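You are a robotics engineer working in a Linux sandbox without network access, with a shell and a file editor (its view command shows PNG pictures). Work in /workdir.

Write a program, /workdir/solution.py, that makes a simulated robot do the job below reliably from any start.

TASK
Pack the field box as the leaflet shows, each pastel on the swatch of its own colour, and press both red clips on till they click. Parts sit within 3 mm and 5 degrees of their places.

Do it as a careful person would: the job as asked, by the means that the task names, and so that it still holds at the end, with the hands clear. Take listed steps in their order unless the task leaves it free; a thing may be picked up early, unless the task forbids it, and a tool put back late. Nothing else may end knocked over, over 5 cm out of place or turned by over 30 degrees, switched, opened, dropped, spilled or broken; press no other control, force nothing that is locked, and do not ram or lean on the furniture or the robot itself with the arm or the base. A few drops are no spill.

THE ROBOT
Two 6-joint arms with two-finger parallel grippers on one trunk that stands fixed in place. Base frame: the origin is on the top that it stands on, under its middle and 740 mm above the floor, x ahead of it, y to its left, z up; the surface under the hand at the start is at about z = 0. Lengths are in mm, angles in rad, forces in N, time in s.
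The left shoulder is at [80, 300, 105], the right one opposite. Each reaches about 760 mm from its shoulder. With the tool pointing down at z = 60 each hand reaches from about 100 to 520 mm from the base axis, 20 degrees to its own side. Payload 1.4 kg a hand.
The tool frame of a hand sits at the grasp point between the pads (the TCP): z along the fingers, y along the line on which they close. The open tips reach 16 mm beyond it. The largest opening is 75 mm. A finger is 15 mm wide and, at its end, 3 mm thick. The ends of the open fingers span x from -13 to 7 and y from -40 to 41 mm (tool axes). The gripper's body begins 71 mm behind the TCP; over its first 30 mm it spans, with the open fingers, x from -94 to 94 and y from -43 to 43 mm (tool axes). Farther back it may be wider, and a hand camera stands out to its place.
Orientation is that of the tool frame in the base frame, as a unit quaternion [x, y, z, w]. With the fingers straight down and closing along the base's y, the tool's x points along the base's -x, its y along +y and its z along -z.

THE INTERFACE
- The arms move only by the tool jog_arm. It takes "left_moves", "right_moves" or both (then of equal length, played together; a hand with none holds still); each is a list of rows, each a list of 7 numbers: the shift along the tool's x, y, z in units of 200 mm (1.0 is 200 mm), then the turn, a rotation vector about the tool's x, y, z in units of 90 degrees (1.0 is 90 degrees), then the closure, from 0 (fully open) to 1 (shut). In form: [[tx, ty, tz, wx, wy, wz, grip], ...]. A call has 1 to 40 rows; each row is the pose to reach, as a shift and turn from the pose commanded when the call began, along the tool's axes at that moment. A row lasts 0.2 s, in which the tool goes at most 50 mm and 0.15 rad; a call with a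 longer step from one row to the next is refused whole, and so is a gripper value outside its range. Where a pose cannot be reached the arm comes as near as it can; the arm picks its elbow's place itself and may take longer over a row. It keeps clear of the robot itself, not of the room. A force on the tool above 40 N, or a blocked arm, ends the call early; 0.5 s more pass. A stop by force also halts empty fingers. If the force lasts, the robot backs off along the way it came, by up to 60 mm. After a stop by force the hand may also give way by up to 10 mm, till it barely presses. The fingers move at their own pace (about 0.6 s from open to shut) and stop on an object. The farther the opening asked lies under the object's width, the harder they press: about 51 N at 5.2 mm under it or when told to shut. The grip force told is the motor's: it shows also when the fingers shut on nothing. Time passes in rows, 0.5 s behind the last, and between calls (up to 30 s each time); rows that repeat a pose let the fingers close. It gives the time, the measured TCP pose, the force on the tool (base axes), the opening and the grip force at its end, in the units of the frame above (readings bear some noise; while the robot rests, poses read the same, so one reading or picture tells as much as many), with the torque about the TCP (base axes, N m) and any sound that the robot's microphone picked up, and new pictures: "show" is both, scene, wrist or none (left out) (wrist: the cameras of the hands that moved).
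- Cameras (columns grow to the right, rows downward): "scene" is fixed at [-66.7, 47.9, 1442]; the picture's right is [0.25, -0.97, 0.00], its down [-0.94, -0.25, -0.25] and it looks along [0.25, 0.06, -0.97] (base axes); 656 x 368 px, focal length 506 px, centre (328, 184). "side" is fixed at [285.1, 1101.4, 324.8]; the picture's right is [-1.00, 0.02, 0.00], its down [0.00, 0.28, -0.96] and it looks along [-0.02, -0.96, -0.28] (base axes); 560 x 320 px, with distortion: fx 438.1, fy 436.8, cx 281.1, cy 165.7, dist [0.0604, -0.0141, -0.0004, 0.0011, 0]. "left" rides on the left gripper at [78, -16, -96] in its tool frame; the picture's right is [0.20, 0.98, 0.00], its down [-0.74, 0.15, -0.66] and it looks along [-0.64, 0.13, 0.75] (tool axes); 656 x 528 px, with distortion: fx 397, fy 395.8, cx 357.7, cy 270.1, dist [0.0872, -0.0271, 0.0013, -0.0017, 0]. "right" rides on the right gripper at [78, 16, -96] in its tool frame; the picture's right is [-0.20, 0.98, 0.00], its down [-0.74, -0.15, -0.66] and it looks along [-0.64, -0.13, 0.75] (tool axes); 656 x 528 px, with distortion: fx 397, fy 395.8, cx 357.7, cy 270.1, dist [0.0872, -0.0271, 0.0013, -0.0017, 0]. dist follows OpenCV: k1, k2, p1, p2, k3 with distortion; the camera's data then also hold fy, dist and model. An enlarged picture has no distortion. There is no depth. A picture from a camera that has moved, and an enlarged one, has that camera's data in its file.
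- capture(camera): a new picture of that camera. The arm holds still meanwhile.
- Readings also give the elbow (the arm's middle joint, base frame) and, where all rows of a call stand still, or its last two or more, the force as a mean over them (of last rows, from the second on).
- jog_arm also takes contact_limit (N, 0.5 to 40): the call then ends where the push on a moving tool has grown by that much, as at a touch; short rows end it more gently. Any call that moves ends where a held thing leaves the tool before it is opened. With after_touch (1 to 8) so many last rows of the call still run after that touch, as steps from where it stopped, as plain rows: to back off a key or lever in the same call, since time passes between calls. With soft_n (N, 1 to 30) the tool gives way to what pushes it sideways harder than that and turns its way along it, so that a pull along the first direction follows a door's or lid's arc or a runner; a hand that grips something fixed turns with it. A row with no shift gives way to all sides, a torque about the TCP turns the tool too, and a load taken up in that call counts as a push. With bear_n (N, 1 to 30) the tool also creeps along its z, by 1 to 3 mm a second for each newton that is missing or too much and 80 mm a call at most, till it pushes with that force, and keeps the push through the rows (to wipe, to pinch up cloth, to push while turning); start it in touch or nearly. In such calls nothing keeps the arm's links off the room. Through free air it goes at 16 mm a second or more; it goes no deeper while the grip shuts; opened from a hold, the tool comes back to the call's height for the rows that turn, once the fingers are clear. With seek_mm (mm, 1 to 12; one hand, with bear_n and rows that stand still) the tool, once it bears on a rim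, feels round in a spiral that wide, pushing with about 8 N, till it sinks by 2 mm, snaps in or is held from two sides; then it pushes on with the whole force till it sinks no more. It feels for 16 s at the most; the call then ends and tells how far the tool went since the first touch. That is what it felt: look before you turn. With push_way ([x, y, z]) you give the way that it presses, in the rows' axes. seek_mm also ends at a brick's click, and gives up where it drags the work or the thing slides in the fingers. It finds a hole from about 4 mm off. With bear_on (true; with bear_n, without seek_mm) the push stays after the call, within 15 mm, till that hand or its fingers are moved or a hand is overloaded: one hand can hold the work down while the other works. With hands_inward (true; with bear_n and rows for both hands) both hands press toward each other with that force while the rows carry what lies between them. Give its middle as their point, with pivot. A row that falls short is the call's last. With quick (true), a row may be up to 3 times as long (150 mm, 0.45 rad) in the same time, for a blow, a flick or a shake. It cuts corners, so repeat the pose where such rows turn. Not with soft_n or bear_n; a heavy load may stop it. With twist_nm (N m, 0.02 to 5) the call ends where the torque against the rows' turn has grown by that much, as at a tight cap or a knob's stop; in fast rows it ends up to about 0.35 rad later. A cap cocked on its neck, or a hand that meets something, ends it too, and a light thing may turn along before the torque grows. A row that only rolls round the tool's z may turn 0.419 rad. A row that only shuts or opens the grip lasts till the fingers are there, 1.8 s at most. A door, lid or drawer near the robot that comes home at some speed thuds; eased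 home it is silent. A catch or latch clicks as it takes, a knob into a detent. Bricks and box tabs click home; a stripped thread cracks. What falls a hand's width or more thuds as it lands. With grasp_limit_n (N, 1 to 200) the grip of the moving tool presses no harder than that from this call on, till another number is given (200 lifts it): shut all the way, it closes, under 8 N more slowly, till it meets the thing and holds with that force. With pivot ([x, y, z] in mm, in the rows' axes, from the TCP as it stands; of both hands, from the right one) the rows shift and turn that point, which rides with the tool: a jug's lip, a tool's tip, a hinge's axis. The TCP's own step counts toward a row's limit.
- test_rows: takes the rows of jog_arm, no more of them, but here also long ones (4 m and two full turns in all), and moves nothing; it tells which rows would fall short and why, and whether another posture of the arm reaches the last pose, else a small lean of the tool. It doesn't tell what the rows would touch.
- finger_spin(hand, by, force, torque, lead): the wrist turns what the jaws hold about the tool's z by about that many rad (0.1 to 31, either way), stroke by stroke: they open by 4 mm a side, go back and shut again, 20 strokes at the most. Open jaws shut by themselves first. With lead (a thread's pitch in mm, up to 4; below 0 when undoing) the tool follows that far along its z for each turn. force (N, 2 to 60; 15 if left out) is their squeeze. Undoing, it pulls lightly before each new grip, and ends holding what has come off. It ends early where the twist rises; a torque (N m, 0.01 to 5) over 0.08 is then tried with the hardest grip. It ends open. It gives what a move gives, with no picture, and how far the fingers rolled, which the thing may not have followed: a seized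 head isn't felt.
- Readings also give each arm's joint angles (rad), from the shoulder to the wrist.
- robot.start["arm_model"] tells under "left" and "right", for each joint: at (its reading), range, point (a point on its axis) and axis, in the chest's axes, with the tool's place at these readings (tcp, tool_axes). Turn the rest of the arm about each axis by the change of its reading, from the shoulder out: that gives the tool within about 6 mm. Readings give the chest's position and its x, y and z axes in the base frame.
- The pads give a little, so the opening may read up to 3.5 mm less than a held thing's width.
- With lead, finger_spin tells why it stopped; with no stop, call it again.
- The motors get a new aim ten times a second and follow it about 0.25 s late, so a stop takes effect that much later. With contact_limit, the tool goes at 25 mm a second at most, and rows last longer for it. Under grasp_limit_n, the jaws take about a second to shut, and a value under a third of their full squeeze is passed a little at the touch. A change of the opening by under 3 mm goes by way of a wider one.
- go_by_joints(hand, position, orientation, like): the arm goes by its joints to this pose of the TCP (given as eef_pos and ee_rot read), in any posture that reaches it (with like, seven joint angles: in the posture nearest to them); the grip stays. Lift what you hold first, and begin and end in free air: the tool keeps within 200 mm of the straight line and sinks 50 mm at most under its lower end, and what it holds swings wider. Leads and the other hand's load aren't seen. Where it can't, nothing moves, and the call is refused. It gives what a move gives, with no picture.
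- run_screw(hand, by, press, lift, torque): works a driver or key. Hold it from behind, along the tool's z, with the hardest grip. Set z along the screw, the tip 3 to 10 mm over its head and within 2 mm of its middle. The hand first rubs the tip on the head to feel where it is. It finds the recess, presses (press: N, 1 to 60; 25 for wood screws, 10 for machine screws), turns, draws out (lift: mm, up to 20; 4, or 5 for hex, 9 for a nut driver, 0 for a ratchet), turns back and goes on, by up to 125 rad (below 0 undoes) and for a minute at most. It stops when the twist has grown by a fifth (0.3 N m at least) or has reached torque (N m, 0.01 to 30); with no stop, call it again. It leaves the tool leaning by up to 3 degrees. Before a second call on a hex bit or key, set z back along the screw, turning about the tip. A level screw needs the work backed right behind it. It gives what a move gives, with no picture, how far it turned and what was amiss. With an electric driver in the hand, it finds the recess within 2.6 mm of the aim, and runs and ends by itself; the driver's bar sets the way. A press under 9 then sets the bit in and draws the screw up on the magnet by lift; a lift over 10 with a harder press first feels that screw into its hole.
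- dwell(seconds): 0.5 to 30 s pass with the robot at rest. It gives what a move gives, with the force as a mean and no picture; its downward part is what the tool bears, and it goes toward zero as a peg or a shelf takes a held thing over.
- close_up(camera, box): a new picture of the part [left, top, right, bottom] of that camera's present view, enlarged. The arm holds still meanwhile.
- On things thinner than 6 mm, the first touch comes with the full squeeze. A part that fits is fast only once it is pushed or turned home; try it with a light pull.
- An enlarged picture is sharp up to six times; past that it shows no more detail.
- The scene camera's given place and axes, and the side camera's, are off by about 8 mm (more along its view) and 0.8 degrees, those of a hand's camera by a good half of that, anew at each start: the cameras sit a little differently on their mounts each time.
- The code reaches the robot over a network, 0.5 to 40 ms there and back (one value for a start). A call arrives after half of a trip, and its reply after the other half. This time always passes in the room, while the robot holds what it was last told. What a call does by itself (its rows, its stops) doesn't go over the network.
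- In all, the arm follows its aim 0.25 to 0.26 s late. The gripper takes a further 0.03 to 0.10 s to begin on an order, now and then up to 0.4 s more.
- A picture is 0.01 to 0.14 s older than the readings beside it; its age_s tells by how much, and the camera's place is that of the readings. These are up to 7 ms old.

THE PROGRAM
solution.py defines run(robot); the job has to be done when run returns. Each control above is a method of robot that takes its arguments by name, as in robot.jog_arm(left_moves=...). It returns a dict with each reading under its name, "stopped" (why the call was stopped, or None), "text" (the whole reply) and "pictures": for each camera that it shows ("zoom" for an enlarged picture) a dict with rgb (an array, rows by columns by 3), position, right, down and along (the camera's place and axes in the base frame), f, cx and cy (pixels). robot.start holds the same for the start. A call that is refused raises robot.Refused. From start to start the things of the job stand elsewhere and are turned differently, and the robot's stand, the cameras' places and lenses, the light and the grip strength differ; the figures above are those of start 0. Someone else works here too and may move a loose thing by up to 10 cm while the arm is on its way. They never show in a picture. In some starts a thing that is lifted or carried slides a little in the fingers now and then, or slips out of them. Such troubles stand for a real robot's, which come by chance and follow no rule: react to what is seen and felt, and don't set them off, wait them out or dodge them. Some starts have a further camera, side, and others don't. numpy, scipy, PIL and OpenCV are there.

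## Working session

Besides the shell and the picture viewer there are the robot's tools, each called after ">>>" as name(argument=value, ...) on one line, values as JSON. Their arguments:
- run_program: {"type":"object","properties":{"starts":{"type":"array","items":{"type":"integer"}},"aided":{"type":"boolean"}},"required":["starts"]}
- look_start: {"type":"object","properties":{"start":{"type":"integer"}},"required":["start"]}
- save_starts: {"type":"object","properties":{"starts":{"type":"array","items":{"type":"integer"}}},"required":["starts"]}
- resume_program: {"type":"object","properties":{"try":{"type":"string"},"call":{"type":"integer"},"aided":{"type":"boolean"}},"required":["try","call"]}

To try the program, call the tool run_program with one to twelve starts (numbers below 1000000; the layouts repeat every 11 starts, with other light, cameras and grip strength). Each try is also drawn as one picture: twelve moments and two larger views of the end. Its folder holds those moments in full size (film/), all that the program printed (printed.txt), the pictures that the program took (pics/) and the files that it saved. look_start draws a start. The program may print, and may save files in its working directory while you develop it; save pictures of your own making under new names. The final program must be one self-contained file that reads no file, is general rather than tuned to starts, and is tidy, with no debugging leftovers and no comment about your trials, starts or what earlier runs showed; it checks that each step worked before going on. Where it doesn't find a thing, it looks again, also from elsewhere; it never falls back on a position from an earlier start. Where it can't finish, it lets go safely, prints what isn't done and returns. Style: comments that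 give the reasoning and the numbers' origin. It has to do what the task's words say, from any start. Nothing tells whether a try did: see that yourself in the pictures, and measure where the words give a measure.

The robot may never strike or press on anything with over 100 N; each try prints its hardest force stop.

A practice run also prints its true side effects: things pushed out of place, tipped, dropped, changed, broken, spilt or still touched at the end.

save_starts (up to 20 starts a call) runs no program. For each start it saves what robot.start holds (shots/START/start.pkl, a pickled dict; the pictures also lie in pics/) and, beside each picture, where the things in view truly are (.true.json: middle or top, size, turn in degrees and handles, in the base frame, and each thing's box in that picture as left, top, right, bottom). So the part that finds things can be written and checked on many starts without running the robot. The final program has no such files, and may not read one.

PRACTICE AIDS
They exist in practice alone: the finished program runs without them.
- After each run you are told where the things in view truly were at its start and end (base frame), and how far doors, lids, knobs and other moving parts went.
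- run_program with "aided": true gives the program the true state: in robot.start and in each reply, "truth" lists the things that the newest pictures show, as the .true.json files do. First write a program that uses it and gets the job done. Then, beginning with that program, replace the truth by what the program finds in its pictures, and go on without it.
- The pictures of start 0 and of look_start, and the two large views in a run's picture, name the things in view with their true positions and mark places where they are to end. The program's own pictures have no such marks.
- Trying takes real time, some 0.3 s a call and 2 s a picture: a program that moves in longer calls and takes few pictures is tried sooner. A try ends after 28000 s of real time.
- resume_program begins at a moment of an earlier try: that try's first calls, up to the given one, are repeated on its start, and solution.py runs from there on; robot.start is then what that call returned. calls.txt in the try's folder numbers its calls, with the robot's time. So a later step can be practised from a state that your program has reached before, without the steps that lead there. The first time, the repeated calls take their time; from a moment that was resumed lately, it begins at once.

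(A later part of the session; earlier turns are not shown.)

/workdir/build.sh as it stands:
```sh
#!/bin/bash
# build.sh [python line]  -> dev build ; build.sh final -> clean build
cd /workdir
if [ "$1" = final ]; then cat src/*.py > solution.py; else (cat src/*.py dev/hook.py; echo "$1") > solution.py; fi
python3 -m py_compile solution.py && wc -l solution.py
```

```bash
cd /workdir; ./build.sh final; awk 'length>120{print FILENAME":"FNR": "length}' solution.py; grep -nE "open\(|pickle|imwrite|imread|truth|_p\(|start [0-9]|trial|debug|TODO" solution.py; python3 -m pyflakes solution.py 2>&1 | head; sed -n 1,32p solution.py; diff -u dev/final_039.py solution.py | grep -E '^[+-]' | cut -c1-125
```

```text
2094 solution.py
python3.13: No module named pyflakes
"""Pack the field box: two dividers, twelve pastels, three covers, two clips.

The scene camera tells roughly where everything lies. The arms' readings are some degrees
off, so each arm is first calibrated on the box, and every grasp and every insertion is then
steered by fitting block models of the parts to the edges in that hand's own picture.
Lengths are in mm, angles in rad unless a name or call says degrees.
"""
import heapq
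import itertools

import cv2
import numpy as np
from scipy.optimize import least_squares, linear_sum_assignment
from scipy.spatial import ConvexHull
from scipy.spatial.transform import Rotation


class Setback(Exception):
    """A step did not work; the scene is looked at anew and the step tried again."""


# ---------------------------------------------------------------- poses (4 x 4 matrices)

def rot(vector):
    return cv2.Rodrigues(np.asarray(vector, float))[0]


def rotvec(R):
    return Rotation.from_matrix(R).as_rotvec()


def pose(place=(0, 0, 0), R=np.eye(3)):
--- dev/final_039.py	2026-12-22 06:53:30.457406540 +0000
+++ solution.py	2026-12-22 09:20:07.361929454 +0000
+def rolled(blocks, angle):
+    """The pose of a part that lies rolled over by so many degrees, in its frame when upright."""
+    points = apply(turn(x=angle), corners(blocks))
+    return pose((0, -points[..., 1].mean(), -points[..., 2].min())) @ turn(x=angle)
+
+
-def cast(blocks, eye, points):
-    """For the rays from the eye through the points: the block hit first (-1: none), and
-    the colour seen there, with upright faces at 0.6 of a top face's brightness."""
+def cast(blocks, eye, points, up=2):
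+    """For the rays from the eye through the points: the block hit first (-1: none), and the
+    colour seen there, with upright faces at 0.6 of the brightness of those across the axis `up`."""
-        depth[hit], which[hit], top[hit] = enter[hit], k, near[2, hit] == enter[hit]
+        depth[hit], which[hit], top[hit] = enter[hit], k, near[up, hit] == enter[hit]
-        eye = apply(inv(T), view.T[:3, 3])
+        eye, up = apply(inv(T), view.T[:3, 3]), abs(T[2, :3]).argmax()
-        inner = cast(scene, eye, points - outward * 1.6 * pixel)[1]
-        behind, outer = cast(scene, eye, points + outward * (1.6 * pixel + 0.42 * radius))
+        inner = cast(scene, eye, points - outward * 1.6 * pixel, up)[1]
+        behind, outer = cast(scene, eye, points + outward * (1.6 * pixel + 0.42 * radius), up)
+def long_axis(view, patch, like):
+    """The pose on the ground under a long patch in a picture, at the height of `like` and the
+    same way round, and the patch's length and width."""
+    points = view.on_level(np.argwhere(patch)[:, ::-1], like[2, 3] + 18)
+    middle, size, angle = cv2.minAreaRect(np.float32(points[:, :2]))
+    T = pose((*middle, like[2, 3])) @ turn(z=angle + 90 * (size[1] > size[0]))
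+    return T @ turn(z=180 * (T[:3, 0] @ like[:3, 0] < 0)), max(size), min(size)
+
+
+def red_bars(view, near):
+    """Pose and mask of each patch that could be a clip, however it lies, the nearest first. Its
+    red is 2.5 times its green and its blue; wood, brass and brown stay under 1.6."""
+    red, green, blue = view.image.transpose(2, 0, 1)
+    _, labels, sizes, _ = cv2.connectedComponentsWithStats(
+        view.valid & (red > 1.6 * green + 5) & (green < 1.3 * blue + 5))
+    bars = []
+    for label in 1 + np.flatnonzero(sizes[1:, cv2.CC_STAT_AREA] > 500):
+        T, length, width = long_axis(view, labels == label, near)
+        if 120 < length < 230 and width < 65:
+            bars.append((T, labels == label))
+    return sorted(bars, key=lambda bar: np.linalg.norm(gap(near, bar[0])[:3]))
+
+
+def outline(view, T, blocks):
+    mask = np.zeros_like(view.valid)
+    for points in view.project(apply(T, corners(blocks))):
+        cv2.fillConvexPoly(mask, cv2.convexHull(np.int32(points.round())), 1)
+    return mask & view.valid
+
+
+def fit_roll(view, T, patch, roll):
+    """A score from 0 to 1 and a pose for a clip that shows as this patch, if rolled by so much."""
+    guess = T @ rolled(CLIP, roll)
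+    guess = T @ inv(long_axis(view, outline(view, guess, CLIP), T)[0]) @ guess
+    fit = fit_blocks([view], CLIP, guess, spread(3, 3, 3, 2, 2, 2), normal=1 + (abs(abs(roll) - 90) > 45))
+    drawn = outline(view, fit.T, CLIP)
+    return (fit.support + (drawn & patch).sum() / (drawn | patch).sum()) / 2, fit.T
+
+
-    if abs(bend) > 0.92:        # a straighter elbow gains 10 mm of reach and loses the aim
+    if not -0.92 < bend < 1:    # a straighter elbow gains 10 mm of reach and loses the aim
-        """Points on the hand, and on the wrist's motor, which stands out and does not roll."""
-        return np.vstack([apply(self.tool(q), hand_points(opening)),
-                          apply(self.tool(np.r_[q[:5], 0]), grid([-145, -110], [-35, 0, 35], [-110, -175]))])
+        """Points on the hand, and on the wrist with its motor, which stands out and does not roll."""
+        wrist = np.vstack([grid([-145, -110], [-35, 0, 35], [-110, -175]), grid([-75, -15], [-35, 35], [-160, -220])])
+        return np.vstack([apply(self.tool(q), hand_points(opening)), apply(self.tool(np.r_[q[:5], 0]), wrist)])
-        return self.opening > self.width - 4.5
+        return self.opening > max(self.width - 4.5, 0.8)
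-    squared it up; `reach` is the tool's pose in the part's frame just before they close."""
+    squared it up; `reach` is the tool's pose in the part's frame just before they close, and
+    `above` where it comes from, with the fingertips 7 mm clear of the part."""
+        self.above = pose((0, 0, part.hold[5] - part.tip + 7)) @ self.reach
+class Pinch:
+    """A grasp for a clip that lies rolled over: on an edge of its bar, beside the handle."""
+
+    def __init__(self, edge, side, along, lean):
+        middle = turn(z=edge) @ pose((along, 7, 18)) @ turn(x=-90) @ turn(z=side) @ DOWN
+        self.held, self.reach = inv(middle @ pose(-TIP)), middle @ turn(x=lean) @ pose(-TIP)
+        self.above = self.reach @ pose((0, 0, -20))
+        self.side, self.width, self.opening, self.cost = side, 4, 20, abs(lean) / 6
+
+
+PINCHES = sorted((Pinch(*o) for o in grid([0, 180], [0, 180], [-48, 48], range(-36, 37, 12))), key=lambda g: g.cost)
+
+
+def toppled(part):
+    return part.kind == 'clip' and slant(part.T) > 45
+
+
+def putting(arm):
+    """The tool's poses, in the frame of the place, as it sets its load down and then leaves it.
+
+    A pinched clip would need a level hand, which is too thick for that. So it is set down tipped
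+    by 26 degrees, close to the 31 at which it balances (its weight is 20 mm up on a base of 24).
+    Once the jaws are open, the upper finger tips it onto its legs and the lower one backs out."""
+    edge = arm.held[2, 1]
+    if abs(edge) < 0.9:
+        return [inv(arm.held)]
+    T = rolled(CLIP, -26 * edge) @ inv(arm.held)
+    return [pose((0, 0, -down)) @ T @ pose((0, 0, -back)) for back, down in ((0, 0), (12, 14), (40, 9))]
+
+
-        for grasp in self.grasps[part.kind]:
+        for grasp in PINCHES if toppled(part) else self.grasps[part.kind]:
-        part, area = arm.part, footprint(arm.part.blocks, 7)
+        part, area, hands = arm.part, footprint(arm.part.blocks, 7), putting(arm)
-                costs = [self.hand_cost(arm, W @ inv(arm.held), arm.width + 12, part) for W in ways]
+                costs = [max(self.hand_cost(arm, W @ hand, arm.width + 12, part) for hand in hands) for W in ways]
+def lose(part):
+    part.T, part.last = None, part.T[:2, 3]
+    part.absent.append(part.last)
+    raise Setback(f'the {part.name} is not where it was')
+
+
+        if best[1] is None and part.kind == 'clip':     # on its side it has no such top face
+            return next((T for T, _ in red_bars(view, pose((*middle, BOARD_TOP / 2)))
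+                         if self.plan.clutter_gap(T[None, :3, 3]) > 0
+                         and all(np.linalg.norm(gap(other, T)[:2]) > 25 for other in taken)), None)
+    def watcher(self, place):
+        """Ready the arm that looks at a place most easily."""
+        arm = min(self.arms, key=lambda a: abs(np.linalg.norm(place - a.base[:2]) - 350) - 40 * a.side)
+        self.make_way(arm)
+        arm.open_to(75)
+        return arm
+
-            arm = min(self.arms, key=lambda a: abs(np.linalg.norm(place - a.base[:2]) - 350) - 40 * a.side)
-            self.make_way(arm)
-            arm.open_to(75)
+            arm = self.watcher(place)
-        fit = fit_blocks([view], part.blocks, guess, spread(doubt, doubt, 2, 1.5, 1.5, 1.5))
+        up = abs(guess[2, :3]).argmax()
+
+        def fit_within(aside, height, tilt, yaw):
+            slack = spread(*np.roll([height, aside, aside], up), *np.roll([yaw, tilt, tilt], up))
+            return fit_blocks([view], part.blocks, guess, slack, normal=up)
+        fit = fit_within(doubt, 2, 1.5, 1.5)
-            tilt = 0.75 * doubt
-            wider = fit_blocks([view], part.blocks, guess, spread(2.5 * doubt, 2.5 * doubt, doubt, tilt, tilt, 3.75))
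+            wider = fit_within(2.5 * doubt, doubt, 0.75 * doubt, 3.75)
-            part.T, part.last = None, part.T[:2, 3]
-            part.absent.append(part.last)
-            raise Setback(f'the {part.name} is not where it was')
+            lose(part)
-        rise = pose((0, 0, part.hold[5] - part.tip + 7))
-            arm.travel(arm.near(rise @ T @ grasp.reach), look=True)
+            arm.travel(arm.near(T @ grasp.above), look=True)
-        above = arm.near(rise @ T @ grasp.reach)
+        above = arm.near(T @ grasp.above)
-        across = abs(arm.held[1, :2]) > 0.7
+        across = abs(arm.held[1, :3]) > 0.7
-            doubt = spread(*np.where(across, 0.5, slack), slack, *np.where(across, slack, 1), 1)
+            doubt = spread(*np.where(across, 0.5, slack), *np.where(across, slack, 1))
-    def let_go(self, arm):
+    def let_go(self, arm, way=()):
+        for T in way:
+            arm.drive(arm.line(T, 3))
-        arm.travel(arm.lifted(arm.near(T @ inv(arm.held))), look=True)
+        arm.travel(arm.lifted(arm.near(T @ putting(arm)[0])), look=True)
-        path = arm.line(pose((0, 0, -4)) @ T @ inv(arm.held), 12)
+        down, *away = (T @ hand for hand in putting(arm))
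+        path = arm.line(pose((0, 0, -4)) @ down, 12)
-        self.let_go(arm)
+        self.let_go(arm, away)
+    def see_roll(self, part):
+        """Find how far a clip is rolled over. From one side its outline fits several rolls, so
+        look from both, as far as there is room. A near tie goes to its standing upright."""
+        ground = pose((0, 0, apply(part.T, corners(CLIP))[..., 2].min()))
+        T, fits = levelled(part.T @ pose((0, 0, 18)), ground), [(0.55, part.T)]
+        arm = self.watcher(T[:2, 3])
+        for angle in (90, -90):
+            q = self.lookout(arm, T, [angle])
+            if self.room(arm.body(q, 75)) > 5 and arm.agrees(arm.way_to(q)):
+                arm.travel(q, look=True)
+                view = arm.view()
+                for seen, patch in red_bars(view, T)[:1]:
+                    if np.linalg.norm(gap(T, seen)[:3]) < 60:       # else it is the other clip
+                        fits += [fit_roll(view, seen, patch, roll) for roll in range(-165, 181, 15)]
+        part.T = max(fits, key=lambda fit: fit[0] + 0.03 * (slant(fit[1]) < 10))[1]
+
+    def turn_upright(self, part):
+        """A clip that has slipped from the fingers or been missed may lie on its side or back."""
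+        for _ in range(3):
+            self.see_roll(part)
+            if not toppled(part):
+                return
+            self.set_down(self.pick(part))
+        raise Setback(f'the {part.name} does not stay on its legs')
+
+            if part.kind == 'clip' and (part.last is not None or part.shunned) and not self.holder(part):
+                self.turn_upright(part)
```

```bash
cd /workdir; ls; wc -l solution.py src/*; grep -n "lose(" src/*.py; cat build.sh
```

```text
__pycache__
build.sh
dev
env.sh
mont.py
pics
runs
shots
solution.py
src
start0
v
  2094 solution.py
    91 src/a_geom.py
   171 src/b_kit.py
   253 src/c_fit.py
   366 src/d_find.py
   312 src/e_arm.py
   190 src/f_plan.py
   171 src/g_job.py
   540 src/h_work.py
  4188 total
src/h_work.py:40:def lose(part):
src/h_work.py:135:            lose(part)
#!/bin/bash
# build.sh [python line]  -> dev build ; build.sh final -> clean build
cd /workdir
if [ "$1" = final ]; then cat src/*.py > solution.py; else (cat src/*.py dev/hook.py; echo "$1") > solution.py; fi
python3 -m py_compile solution.py && wc -l solution.py
```

```bash
cd /workdir; cat src/h_work.py
```

```text
# ---------------------------------------------------------------- handling the parts

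def stray(part, T, seat):
    """How far a part at T is from a seat: its corners' greatest sideways and upward miss."""
    points = corners(part.blocks)[0, ::2]
    miss = apply(inv(seat) @ T, points) - points
    return np.linalg.norm(miss[:, :2], axis=1).max(), miss[:, 2].max()


def apparent(view, part, T, seat):
    """The same miss for its top corners, across the line of sight, which a picture tells best."""
    top = corners(part.blocks)[0, 1::2]
    sight, miss = unit(apply(seat, top) - view.T[:3, 3]), apply(T, top) - apply(seat, top)
    return np.linalg.norm(np.cross(miss, sight), axis=1).max()


def way_in(part, end):
    """A part's poses on its way into the box, in its seat's frame.

    Covers and clips go straight down their chamfers. The places of dividers and pastels have
    none at their ends and are only some 2 mm longer than they, which is the way that the camera
    judges worst. So one end goes in first, short of its wall, slides up to that, and then the
    other end comes down. A step is that end's shift and height, and the slant in degrees.
    """
    if part.kind == 'pastel':
        steps = ([(-2, 11, 5)] + [(-4, height, 10) for height in (11, 9, 7.5, 6, 4.5, 2, 0)]
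                 + [(shift, 0, 10) for shift in (-1, 2, 4)] + [(4, 0, angle) for angle in (8, 6, 4, 2)]
                 + [(shift, -1, 0) for shift in (4, 2, 0)])
    elif part.kind == 'divider':    # its grooves are 4 mm deep, so it cannot stay as far short
        steps = ([(-1, 36, 2.5)] + [(-1.5, height, 5) for height in (36, 34.5, 33, 31.5, 30, 28.5, 27, 25)]
                 + [(shift, 25, 5) for shift in (0.5, 2, 3)] + [(3, 25, angle) for angle in (4, 3, 2, 1, 0)]
                 + [(max(height - 13, 0) / 4, height, 0) for height in range(23, -2, -3)])
    else:
        heights = *(part.entry + np.linspace(3, -5, 7)), *range(part.entry - 5, 0, -4), -1
        steps = [(0, height, 0) for height in heights]
    tip = np.array([end * part.hold[3], 0, 0])
    return [pose(tip + [end * shift, 0, height]) @ turn(y=end * angle) @ pose(-tip) for shift, height, angle in steps]


def lose(part):
    part.T, part.last = None, part.T[:2, 3]
    part.absent.append(part.last)
    raise Setback(f'the {part.name} is not where it was')


class Job(Survey):
    """The map stays as the scene camera gives it, since that keeps neighbours true to each
    other. What a hand sees differs from it by that arm's errors and steers only that hand."""

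    def __init__(self, robot):
        super().__init__(robot)
        self.setbacks = 0       # how many there have been in a row
        self.presses = {}       # for each clip on the box: which arm pressed it, and from where

    def make_way(self, arm):
        """Park the other arm, and cruise 20 mm over the highest thing; cloths reach 50 mm."""
        top = max([apply(T, corners(blocks))[..., 2].max() for T, blocks in self.things()] + [50])
        for other in self.arms:
            other.cruise = top + 20
            if other is not arm and other.aim[0] * other.side < 0.8:
                other.rest()

    def spot(self, view, part):
        """Search a hand's whole picture for a part, on the ground and at three levels in the box."""
        middle = view.on_level(view.centre * [1, 0.7], 0)[:2]
        plan = Overhead([view], middle - 240, middle + 240)
        taken = [p.T if p.T is not None else self.box @ p.seat for p in self.parts if p.T is not None or p.packed]
        rivals = [p.mark[6:9] for p in self.parts if p.kind == part.kind and p.T is None and not p.packed]
        best = 0.7, None
        for ground in (BOARD_TOP / 2, *(self.box[2, 3] + np.array([SWATCH + 4, SWATCH + 17, RIM]))):
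            for _, T in plan.rectangles(part.mark, 25, ground):
                colour, mottle = paint(view, apply(T, top_points(part)))
                inside = (abs(apply(inv(self.box), T[:3, 3])[:2]) < (150, 90)).all()
                if (mottle > 2 or inside != (ground > BOARD_TOP) or likeness(colour, part.mark[6:9]) < 0.5
                        or colour_distance(colour, part.mark[6:9]) > colour_distance(colour, np.array(rivals)).min()):
                    continue
                fit = fit_blocks([view], part.blocks, T, spread(2, 2, 5, 6, 6, 3))
                # What lies at a slant outside the box, or amid clutter, is more likely a cloth's fold.
                odd = not inside and (slant(fit.T) > 15 or self.plan.clutter_gap(fit.T[None, :3, 3]) < 1)
                if (fit.support - 0.2 * odd > best[0] and fit.count > 30 and fit.T[2, 3] > ground - 10
                        and all(np.linalg.norm(gap(other, fit.T)[:3]) > 12 for other in taken)):
                    best = fit.support - 0.2 * odd, fit.T
        if best[1] is None and part.kind == 'clip':     # on its side it has no such top face
            return next((T for T, _ in red_bars(view, pose((*middle, BOARD_TOP / 2)))
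                         if self.plan.clutter_gap(T[None, :3, 3]) > 0
                         and all(np.linalg.norm(gap(other, T)[:2]) > 25 for other in taken)), None)
        return best[1]

    def watcher(self, place):
        """Ready the arm that looks at a place most easily."""
        arm = min(self.arms, key=lambda a: abs(np.linalg.norm(place - a.base[:2]) - 350) - 40 * a.side)
        self.make_way(arm)
        arm.open_to(75)
        return arm

    def hunt(self, part):
        """Look for a part that the scene camera does not show with the hands' cameras, first
        where it was lost. Each look takes in some 300 by 200 mm."""
        start = self.box[:2, 3] if part.last is None else part.last
        places = grid([110, 290, 470], np.arange(-340, 641, 196))
        for place in [start, *sorted(places, key=lambda p: np.linalg.norm(p - start))]:
            arm = self.watcher(place)
            out = place - arm.base[:2]
            T = pose((*(arm.base[:2] + unit(out) * np.linalg.norm(out).clip(200, 450)), 130))
            arm.travel(self.lookout(arm, T, np.degrees(np.arctan2(out[1], out[0])) + np.array([0, 45, -45])), look=True)
            view = arm.view()
            for T, blocks in self.things(box=BOX):
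                view.hide(T @ pose((0, 0, -3)), corners(blocks))
            part.T = self.spot(view, part)
            if part.T is not None:
                return
        raise Setback(f'the {part.name} is nowhere to be seen')

    def sight(self, arm, part, guess, doubt):
        """A loose part's pose by the hand's picture; None where it shows too poorly."""
        view = arm.view()
        for T, blocks in self.things(part, BOX):
            if np.linalg.norm(T[:3, 3] - part.T[:3, 3]) < 250:
                view.hide(guess @ inv(part.T) @ T, corners(blocks))
        if view.sees(apply(guess, top_points(part))).mean() < 0.35:
            return None
        up = abs(guess[2, :3]).argmax()

        def fit_within(aside, height, tilt, yaw):
            slack = spread(*np.roll([height, aside, aside], up), *np.roll([yaw, tilt, tilt], up))
            return fit_blocks([view], part.blocks, guess, slack, normal=up)
        fit = fit_within(doubt, 2, 1.5, 1.5)
        if fit.support < 0.6:
            wider = fit_within(2.5 * doubt, doubt, 0.75 * doubt, 3.75)
            fit = max(fit, wider, key=lambda f: f.support - 0.1 * (f is wider))
        if fit.support > 0.45:
            return fit.T
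        # From close by the hand's shadow may dim the edges, so a second try makes do with less.
        if fit.support < 0.2 or doubt > 3 or not self.setbacks:
            lose(part)
        return None

    def choose(self, part):
        """The cheapest way to take a part that the robot agrees to, with 3 mm to spare for the
        hand's own measure, and more where that kind of grasp has failed."""
        for arm, grasp in itertools.islice(self.options(part, self.arms), 150):
            self.make_way(arm)
            arm.open_to(grasp.opening)
            if arm.reaches(part.T @ grasp.reach, 3 + part.shunned.get((arm, grasp.side), 0)):
                return arm, grasp
        raise Setback(f'no arm gets at the {part.name}')

    def approach(self, arm, part, grasp):
        """Bring the hand high over a part, and tell where the part is by its picture."""
        arm.travel(arm.lifted(arm.near(part.T @ grasp.reach)), look=True)
        T = self.sight(arm, part, part.T, 5)
        if T is None:       # it lies behind a wall, so look along that
            arm.travel(self.lookout(arm, part.T, [grasp.side + 90, grasp.side - 90]), look=True)
            T = self.sight(arm, part, part.T, 5)
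        return part.T if T is None else T

    def close_in(self, arm, part, grasp, T):
        """Look again from just above the part, and bring the fingers round it."""
        for _ in range(3):
            arm.travel(arm.near(T @ grasp.above), look=True)
            before, T = T, self.sight(arm, part, T, 2.5)
            T = before if T is None else T
            if np.linalg.norm(gap(before, T)[:3]) < 5:
                break
        above = arm.near(T @ grasp.above)
        arm.go([above] + arm.line(T @ grasp.reach, 10, above), settle=True)
        if arm.lag()[2] > 7:
            raise Setback(f'a finger has met something by the {part.name}')
        return T

    def pick(self, part):
        """Take a part and tell which arm has it. A kind of grasp that fails is used less readily."""
        for _ in range(2):
            arm, grasp = self.choose(part)
            key = arm, grasp.side
            part.shunned[key] = part.shunned.get(key, 0) + 4
            T = self.approach(arm, part, grasp)
            if stray(part, T, part.T)[0] < 15:      # more than the arm's error: it has been moved
                break
            part.T = T
        T = self.close_in(arm, part, grasp, T)
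        arm.grip(part.force)
        arm.clicked = False
        if not -3 < arm.opening - grasp.width < 2:
            raise Setback(f'the fingers missed the {part.name}')
        part.shunned.clear()
        pull = 0
        if self.pinned(part):       # lifting would overturn the box, so draw it out lengthwise
            pull = 35 * np.sign(part.T[:3, 0] @ (part.T[:3, 3] - apply(self.box, self.over_box(part)).mean(0)))
        # The pads square the part up in three ways; in the others it keeps the hand's miss.
        arm.taken = arm.held = nudge(gap(arm.tool(), T @ grasp.reach) * [1, 0, 1, 0, 1, 0]) @ grasp.held
        arm.part, arm.width, part.origin, part.T = part, grasp.width, part.T @ pose((pull, 0, 0)), None
        if pull:
            arm.go(arm.line(T @ pose((pull, 0, 0)) @ grasp.reach, 2.5))
        return arm

    def see_load(self, arm, view):
        """Find how the part sits in the fingers. Along the pads it is off by up to 2 mm and
        2 degrees from how it was taken. That it has slid farther is believed only if the picture
        shows it clearly, which a dark pastel between dark fingers seldom does."""
        blocks, tool = arm.part.blocks, arm.tool()
        across = abs(arm.held[1, :3]) > 0.7

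        def fit_within(slack, swing=0, drop=0):
            doubt = spread(*np.where(across, 0.5, slack), *np.where(across, slack, 1))
            guess = tool @ pose((0, 0, drop)) @ turn(y=swing) @ arm.taken
            return fit_blocks([view], blocks, guess, doubt, normal=across.argmax())
        fit = fit_within(2)
        if fit.support < 0.9:       # a divider is seen so nearly end on that it needs more starts
            starts = grid([2], [-9, 9], [0, 5]) if arm.part.kind == 'divider' else []
            slid = max((fit_within(*start) for start in [[5], *starts]), key=lambda f: f.support)
            if slid.support > min(max(fit.support + 0.1, 0.8), fit.support + 0.35):
                fit, arm.taken = slid, inv(tool) @ slid.T
        if fit.support < 0.2:
            raise Setback(f'the {arm.part.name} is not in the fingers as it should be')
        if fit.support > 0.5:
            arm.held = inv(tool) @ fit.T
        view.hide(tool @ arm.held, corners(blocks))

    def see_box(self, arm, view, doubt):
        """Packed dividers and covers have little play, so they serve as marks too. The box's
        height and tilt are measured only where much of it is in view, and else kept."""
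        marks, others = np.vstack([BOX, self.contents(KINDS[::2])]), self.contents(KINDS[1::2])
        guess, slack = levelled(arm.box, self.box), spread(doubt, doubt, 2, 0.2, 0.2, doubt / 3)
        fit = fit_blocks([view], marks, guess, slack, others)
        if fit.support < 0.7:       # the search may have been led off by a shadow's edge
            close = fit_blocks([view], marks, guess, slack, others, start=guess, reach=2)
            fit = max(fit, close, key=lambda f: f.support)
        if fit.count > 350 and fit.support < (0.85 if doubt > 2 else 0.7):
            slack = spread(doubt + 1, doubt + 1, 4, 2, 2, 1.5)
            free = [fit_blocks([view], marks, guess @ pose((0, 0, rise)), slack, others) for rise in (-4, 0, 4)]
            fit = max(fit, *free, key=lambda f: f.support - 0.04 * (f in free))
        # Covers leave no colours to go by; after two setbacks the box has just been found twice.
        checked = self.setbacks < 2 and not any(p.packed for p in self.parts if p.kind == 'cover')
        if fit.support < 0.5 or (checked and pocket_off(view, fit.T, self.box_in_colour())):
            raise Setback('the box is not where it was')
        arm.box = fit.T
        if fit.count > 500 and fit.support > 0.72:
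            self.box = self.box @ nudge(gap(self.box, levelled(self.box, fit.T)) / 2)

    def see_both(self, arm, doubt=2):
        view = arm.view()
        self.see_load(arm, view)
        self.see_box(arm, view, doubt)

    def let_go(self, arm, way=()):
        arm.open_to(arm.width + 8)
        arm.grip()
        arm.part = None
        for T in way:
            arm.drive(arm.line(T, 3))
        arm.rise()

    def set_down(self, arm):
        part = arm.part
        self.make_way(arm)
        T = self.free_spot(arm, self.arms)
        arm.travel(arm.lifted(arm.near(T @ putting(arm)[0])), look=True)
        try:
            self.see_load(arm, arm.view())
        except Setback:
            pass        # the arm is soft enough to set it down however it hangs
        down, *away = (T @ hand for hand in putting(arm))
        path = arm.line(pose((0, 0, -4)) @ down, 12)
        arm.drive(path + path[-1:] * 2)
        part.T = T
        part.regrips += 1
        self.let_go(arm, away)

    def abandon(self, arm):
        """As a last resort, lower the load where it is till it rests on something, and let go."""
        points = apply(arm.tool() @ arm.held, corners(arm.part.blocks)).reshape(-1, 3)
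        sink = next((s for s in range(0, 400, 4) if self.room(points - [0, 0, s]) < 0), np.inf)
        path = arm.line(pose((0, 0, -min(sink, points[:, 2].min()))) @ arm.tool(), 12)
        arm.drive(path + path[-1:] * 2)
        self.let_go(arm)

    def lower(self, arm, seat):
        """Line the part up just over its opening, lower it, and tell whether it went in.

        The aims swing by a little more than the joints' friction meanwhile, so that the box can
        guide it. After a miss they shift by a little more than the play, to one side and then to
        the other: for a pastel across, for the others, whose sides have chamfers, along the view."""
        part = arm.part
        for _ in range(4):
            goal = arm.box @ seat @ pose((0, 0, part.entry + 4)) @ inv(arm.held)
            arm.go(arm.line(goal, 15), look=True)
            if np.linalg.norm(arm.lag()[:2]) > 6:
                raise Setback(f'the {part.name} has caught on the box')
            self.see_both(arm)
            if stray(part, goal @ arm.held, arm.box @ seat)[0] < 1:
                break
        shift = (0, -1.3, 1.3)[part.misses % 3]
        hand = inv(arm.held) @ pose((0, shift, 0) if part.kind == 'pastel' else (shift, 0, 0))
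        ends = [np.sign(arm.held[0, 0])] if part.kind == 'divider' else [1, -1]     # the end in view
        ways = [[arm.box @ seat @ T @ hand for T in way_in(part, end)] for end in ends]
        way = min(ways, key=lambda way: self.hand_cost(arm, way[len(way) // 2], arm.width, part))
        path = [arm.near(T) + 1.2 * arm.FRICTION * (-1) ** k for k, T in enumerate(way)]
        arm.drive(path + [arm.near(arm.box @ seat @ pose((0, 0, -1.5)) @ inv(arm.held))] * 2, look=True)
        if arm.clicked:
            return True
        if part.kind != 'divider':      # its groove hides its end; on the rim it holds the hand 10 mm up
            self.see_both(arm)
        aside, above = stray(part, arm.tool() @ arm.held, arm.box @ seat)
        return aside < 8 and above < min(part.entry - 2.5, 7.5)     # else an end may be on the rim

    def press(self, arm):
        """Press a clip on with the open fingertips, beside its handle. Fingers that grip it may
        pull it loose again, which takes only some 8 N. The arm gives 0.75 N for each mm that its
        aim lies too deep: about 12, 16 and 22 N here."""
        arm.open_to(arm.width + 8)
        arm.grip()
        rest = arm.tool(arm.aim)
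        for depth in (16, 22, 30):
            path = arm.line(pose((0, 0, -depth)) @ rest, 3)
            arm.drive(path + path[-1:] * 2)
            if arm.clicked:
                break
        arm.go(arm.line(rest, 8))

    def fastened(self):
        return sum(arm.clicks for arm in self.arms)

    def fasten(self):
        """Press the clips anew if the sounds tell that one is loose; they do not tell which."""
        clips = [part for part in self.presses if part.packed]
        for part in clips:
            if self.fastened() < len(clips):
                arm, aim = self.presses[part]
                self.make_way(arm)
                arm.open_to(75)
                arm.travel(aim, settle=True)
                arm.clicked, arm.width = False, 2 * part.hold[3]
                self.press(arm)
                arm.rise()
        if self.fastened() < len(clips):
            raise Setback('a clip has not clicked')

    def inspect(self, arm, part, seat):
        """Look at a part in the box from its side, where a raised end shows best."""
        arm.open_to(75)
        arm.travel(self.lookout(arm, arm.box @ seat, [90, -90]), look=True)
        view, others = arm.view(), moved(np.vstack([BOX, self.contents()]), inv(seat))
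        bare = arm.view()
        bare.hide(arm.box @ seat, corners(part.blocks))
        self.see_box(arm, bare, 3)
        seat = arm.box @ seat
        snug = fit_blocks([view], part.blocks, seat, spread(0.7, 0.5, 1, 1, 0.5, 0.5), others, start=seat, reach=2)
        loose = fit_blocks([view], part.blocks, seat, spread(2, 1.5, 4, 3, 3.5, 1.5), others, normal=1)
        fit = loose if loose.support > snug.support + 0.1 else snug
        limit = 2.4 if self.setbacks < 2 else 3     # the task allows 3 mm; at first, less the camera's error
        if fit.support < 0.45 or apparent(view, part, fit.T, seat) > limit:
            part.T = self.box @ inv(arm.box) @ (fit.T if fit.support > 0.45 else seat)
            part.misses += 1
            raise Setback(f'the {part.name} does not sit right')

    def insert(self, arm, seat):
        """Bring the held part to its seat, let go and look whether it sits there."""
        part = arm.part
        arm.travel(arm.lifted(arm.near(arm.box @ seat @ pose((0, 0, part.entry + 4)) @ inv(arm.held))), look=True)
        self.see_both(arm, 5)
        for _ in range(3):
            if self.seating(arm, part, arm.held, arm.width)[0] > 25:
                return      # it has turned in the fingers
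            if self.lower(arm, seat):
                break
            part.misses += 1
        else:
            return
        part.T = self.box @ seat
        if part.kind == 'clip':
            self.presses[part] = arm, arm.aim
            self.press(arm)
        # Until it has been looked at, it may stand on the rim.
        arm.cruise = max(arm.cruise, self.box[2, 3] + RIM + part.blocks[:, 5].max() + 8)
        self.let_go(arm)
        if not arm.clicked:
            self.inspect(arm, part, seat)
        part.T, part.packed = None, True

    def holder(self, part):
        return next((arm for arm in self.arms if arm.part is part), None)

    def empty_hands(self, but=None):
        for arm in self.arms:
            if arm.part not in (None, but):
                self.set_down(arm)

    def locate(self, part):
        self.empty_hands(but=part)
        if part.T is None and not self.holder(part):
            self.hunt(part)

    def see_roll(self, part):
        """Find how far a clip is rolled over. From one side its outline fits several rolls, so
        look from both, as far as there is room. A near tie goes to its standing upright."""
        ground = pose((0, 0, apply(part.T, corners(CLIP))[..., 2].min()))
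        T, fits = levelled(part.T @ pose((0, 0, 18)), ground), [(0.55, part.T)]
        arm = self.watcher(T[:2, 3])
        for angle in (90, -90):
            q = self.lookout(arm, T, [angle])
            if self.room(arm.body(q, 75)) > 5 and arm.agrees(arm.way_to(q)):
                arm.travel(q, look=True)
                view = arm.view()
                for seen, patch in red_bars(view, T)[:1]:
                    if np.linalg.norm(gap(T, seen)[:3]) < 60:       # else it is the other clip
                        fits += [fit_roll(view, seen, patch, roll) for roll in range(-165, 181, 15)]
        part.T = max(fits, key=lambda fit: fit[0] + 0.03 * (slant(fit[1]) < 10))[1]

    def turn_upright(self, part):
        """A clip that has slipped from the fingers or been missed may lie on its side or back."""
        for _ in range(3):
            self.see_roll(part)
            if not toppled(part):
                return
            self.set_down(self.pick(part))
        raise Setback(f'the {part.name} does not stay on its legs')

    def pack(self, part):
        """Pack a part, by way of a free spot where it must change hands or grips."""
        for _ in range(3):
            self.locate(part)
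            if part.kind == 'clip' and (part.last is not None or part.shunned) and not self.holder(part):
                self.turn_upright(part)
            arm = self.holder(part) or self.pick(part)
            self.make_way(arm)
            cost, seat = self.seating(arm, part, arm.held, arm.width)
            if cost < 3 * REGRIP:
                self.insert(arm, seat)
            if part.packed:
                return
            self.set_down(arm)
        raise Setback(f'no grip on the {part.name} serves to pack it')

    def secure(self, part):
        """Make sure that a part is found and that the box does not rest on it."""
        self.locate(part)
        if self.pinned(part):
            self.pick(part)
            self.box, self.gauged = levelled(self.box, pose((0, 0, BOARD_TOP))), False
            self.empty_hands()
            self.survey()

    def free_hand(self, arm):
        """After a setback: find out what a closed hand has, and open it unless that is a free part."""
        part, arm.part = arm.part, None
        arm.grip()
        if part and arm.clicked and part.kind == 'clip':    # lifting it would lift the box
            part.T, part.packed = None, True
            self.presses.setdefault(part, (arm, arm.aim))
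        elif part and arm.closure == 1 and arm.holding():
            if arm.reply[arm.name + '_contact_force'][2] > -3.5:    # a part alone reads 2 N at most
                arm.part = part
                return
            part.T = self.box @ part.seat       # the box hangs on it, so put both down again
            sink = (arm.tool() @ arm.held)[2, 3] - part.T[2, 3]
            arm.drive(arm.line(pose((0, 0, -sink)) @ arm.tool(), 4))
        elif part:
            part.last = arm.tool()[:2, 3]
        arm.width = arm.opening
        self.let_go(arm)

    def recover(self, thorough):
        """Get the hands clear, then look at everything anew. A part that is still held stays so
        at first, as the box may have been moved onto a spot that was free."""
        for arm in self.arms:
            if arm.balks:
                arm.edge_away()
            if arm.part or arm.closure == 1:
                self.free_hand(arm)
        for arm in self.arms:
            if arm.part:
                arm.rest()
                try:
                    self.follow_box(self.photograph(self.box[:2, 3] - 320, self.box[:2, 3] + 320))
                finally:
                    if thorough:
                        self.set_down(arm)
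        if self.plan is not None and not any(arm.part for arm in self.arms):
            self.survey(wide=thorough)

    def insist(self, tries, step, *arguments):
        """Try a step so many times and tell whether it worked. After a setback nothing is tried
        until the scene has been taken in again. A picture with nothing to fit in it may also
        upset the arithmetic, which counts as a setback."""
        for _ in range(tries):
            try:
                if self.setbacks:
                    self.recover(thorough=self.setbacks > 1)
                step(*arguments)
                self.setbacks = 0
                return True
            except (Setback, self.robot.Refused, ValueError, TypeError, IndexError, cv2.error) as trouble:
                print('Setback:', trouble)
                self.setbacks += 1
        return False

    def prepare(self):
        for arm in self.arms:
            arm.sync()
        self.calibrate(4 + 2 * self.setbacks)
        self.survey()

    def work(self):
        """Follow the leaflet. No step begins before the one before it is complete."""
        ready = self.insist(3, self.prepare)
        if ready:
            propped = slant(self.box) > 2.5 or any(map(self.pinned, self.parts))
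            for part in sorted(self.parts, key=lambda p: p.T is None):      # a propped box may hide some
                self.insist(2, self.secure, part)
            if propped:                 # now that it lies level, the box is a better gauge for the arms
                ready = self.insist(3, self.prepare)
        for kind in KINDS if ready else []:
            if kind in KINDS[2:]:       # the pastels have left room to set things down
                self.insist(2, self.survey)
            parts = [p for p in self.parts if p.kind == kind]
            for part in parts * 2:
                if self.setbacks < 12:  # else three parts in a row have failed
                    self.insist(4, lambda: part.packed or self.pack(part))
            if not all(p.packed for p in parts):
                break
        self.insist(3, self.empty_hands)
        for arm in self.arms:
            if arm.part:
                self.setbacks = 0       # recovering may be just what fails
                self.insist(1, self.abandon, arm)
        self.insist(2, self.fasten)
        for arm in self.arms:
            self.insist(2, arm.rest)
        left = [p.name for p in self.parts if not p.packed]
        if left:
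            print('Not packed:', ', '.join(left))
        elif self.fastened() < len(self.presses):
            print('All is packed, but a clip has not clicked.')
        else:
            print('All is packed, and both clips have clicked.')


def run(robot):
    Job(robot).work()
```

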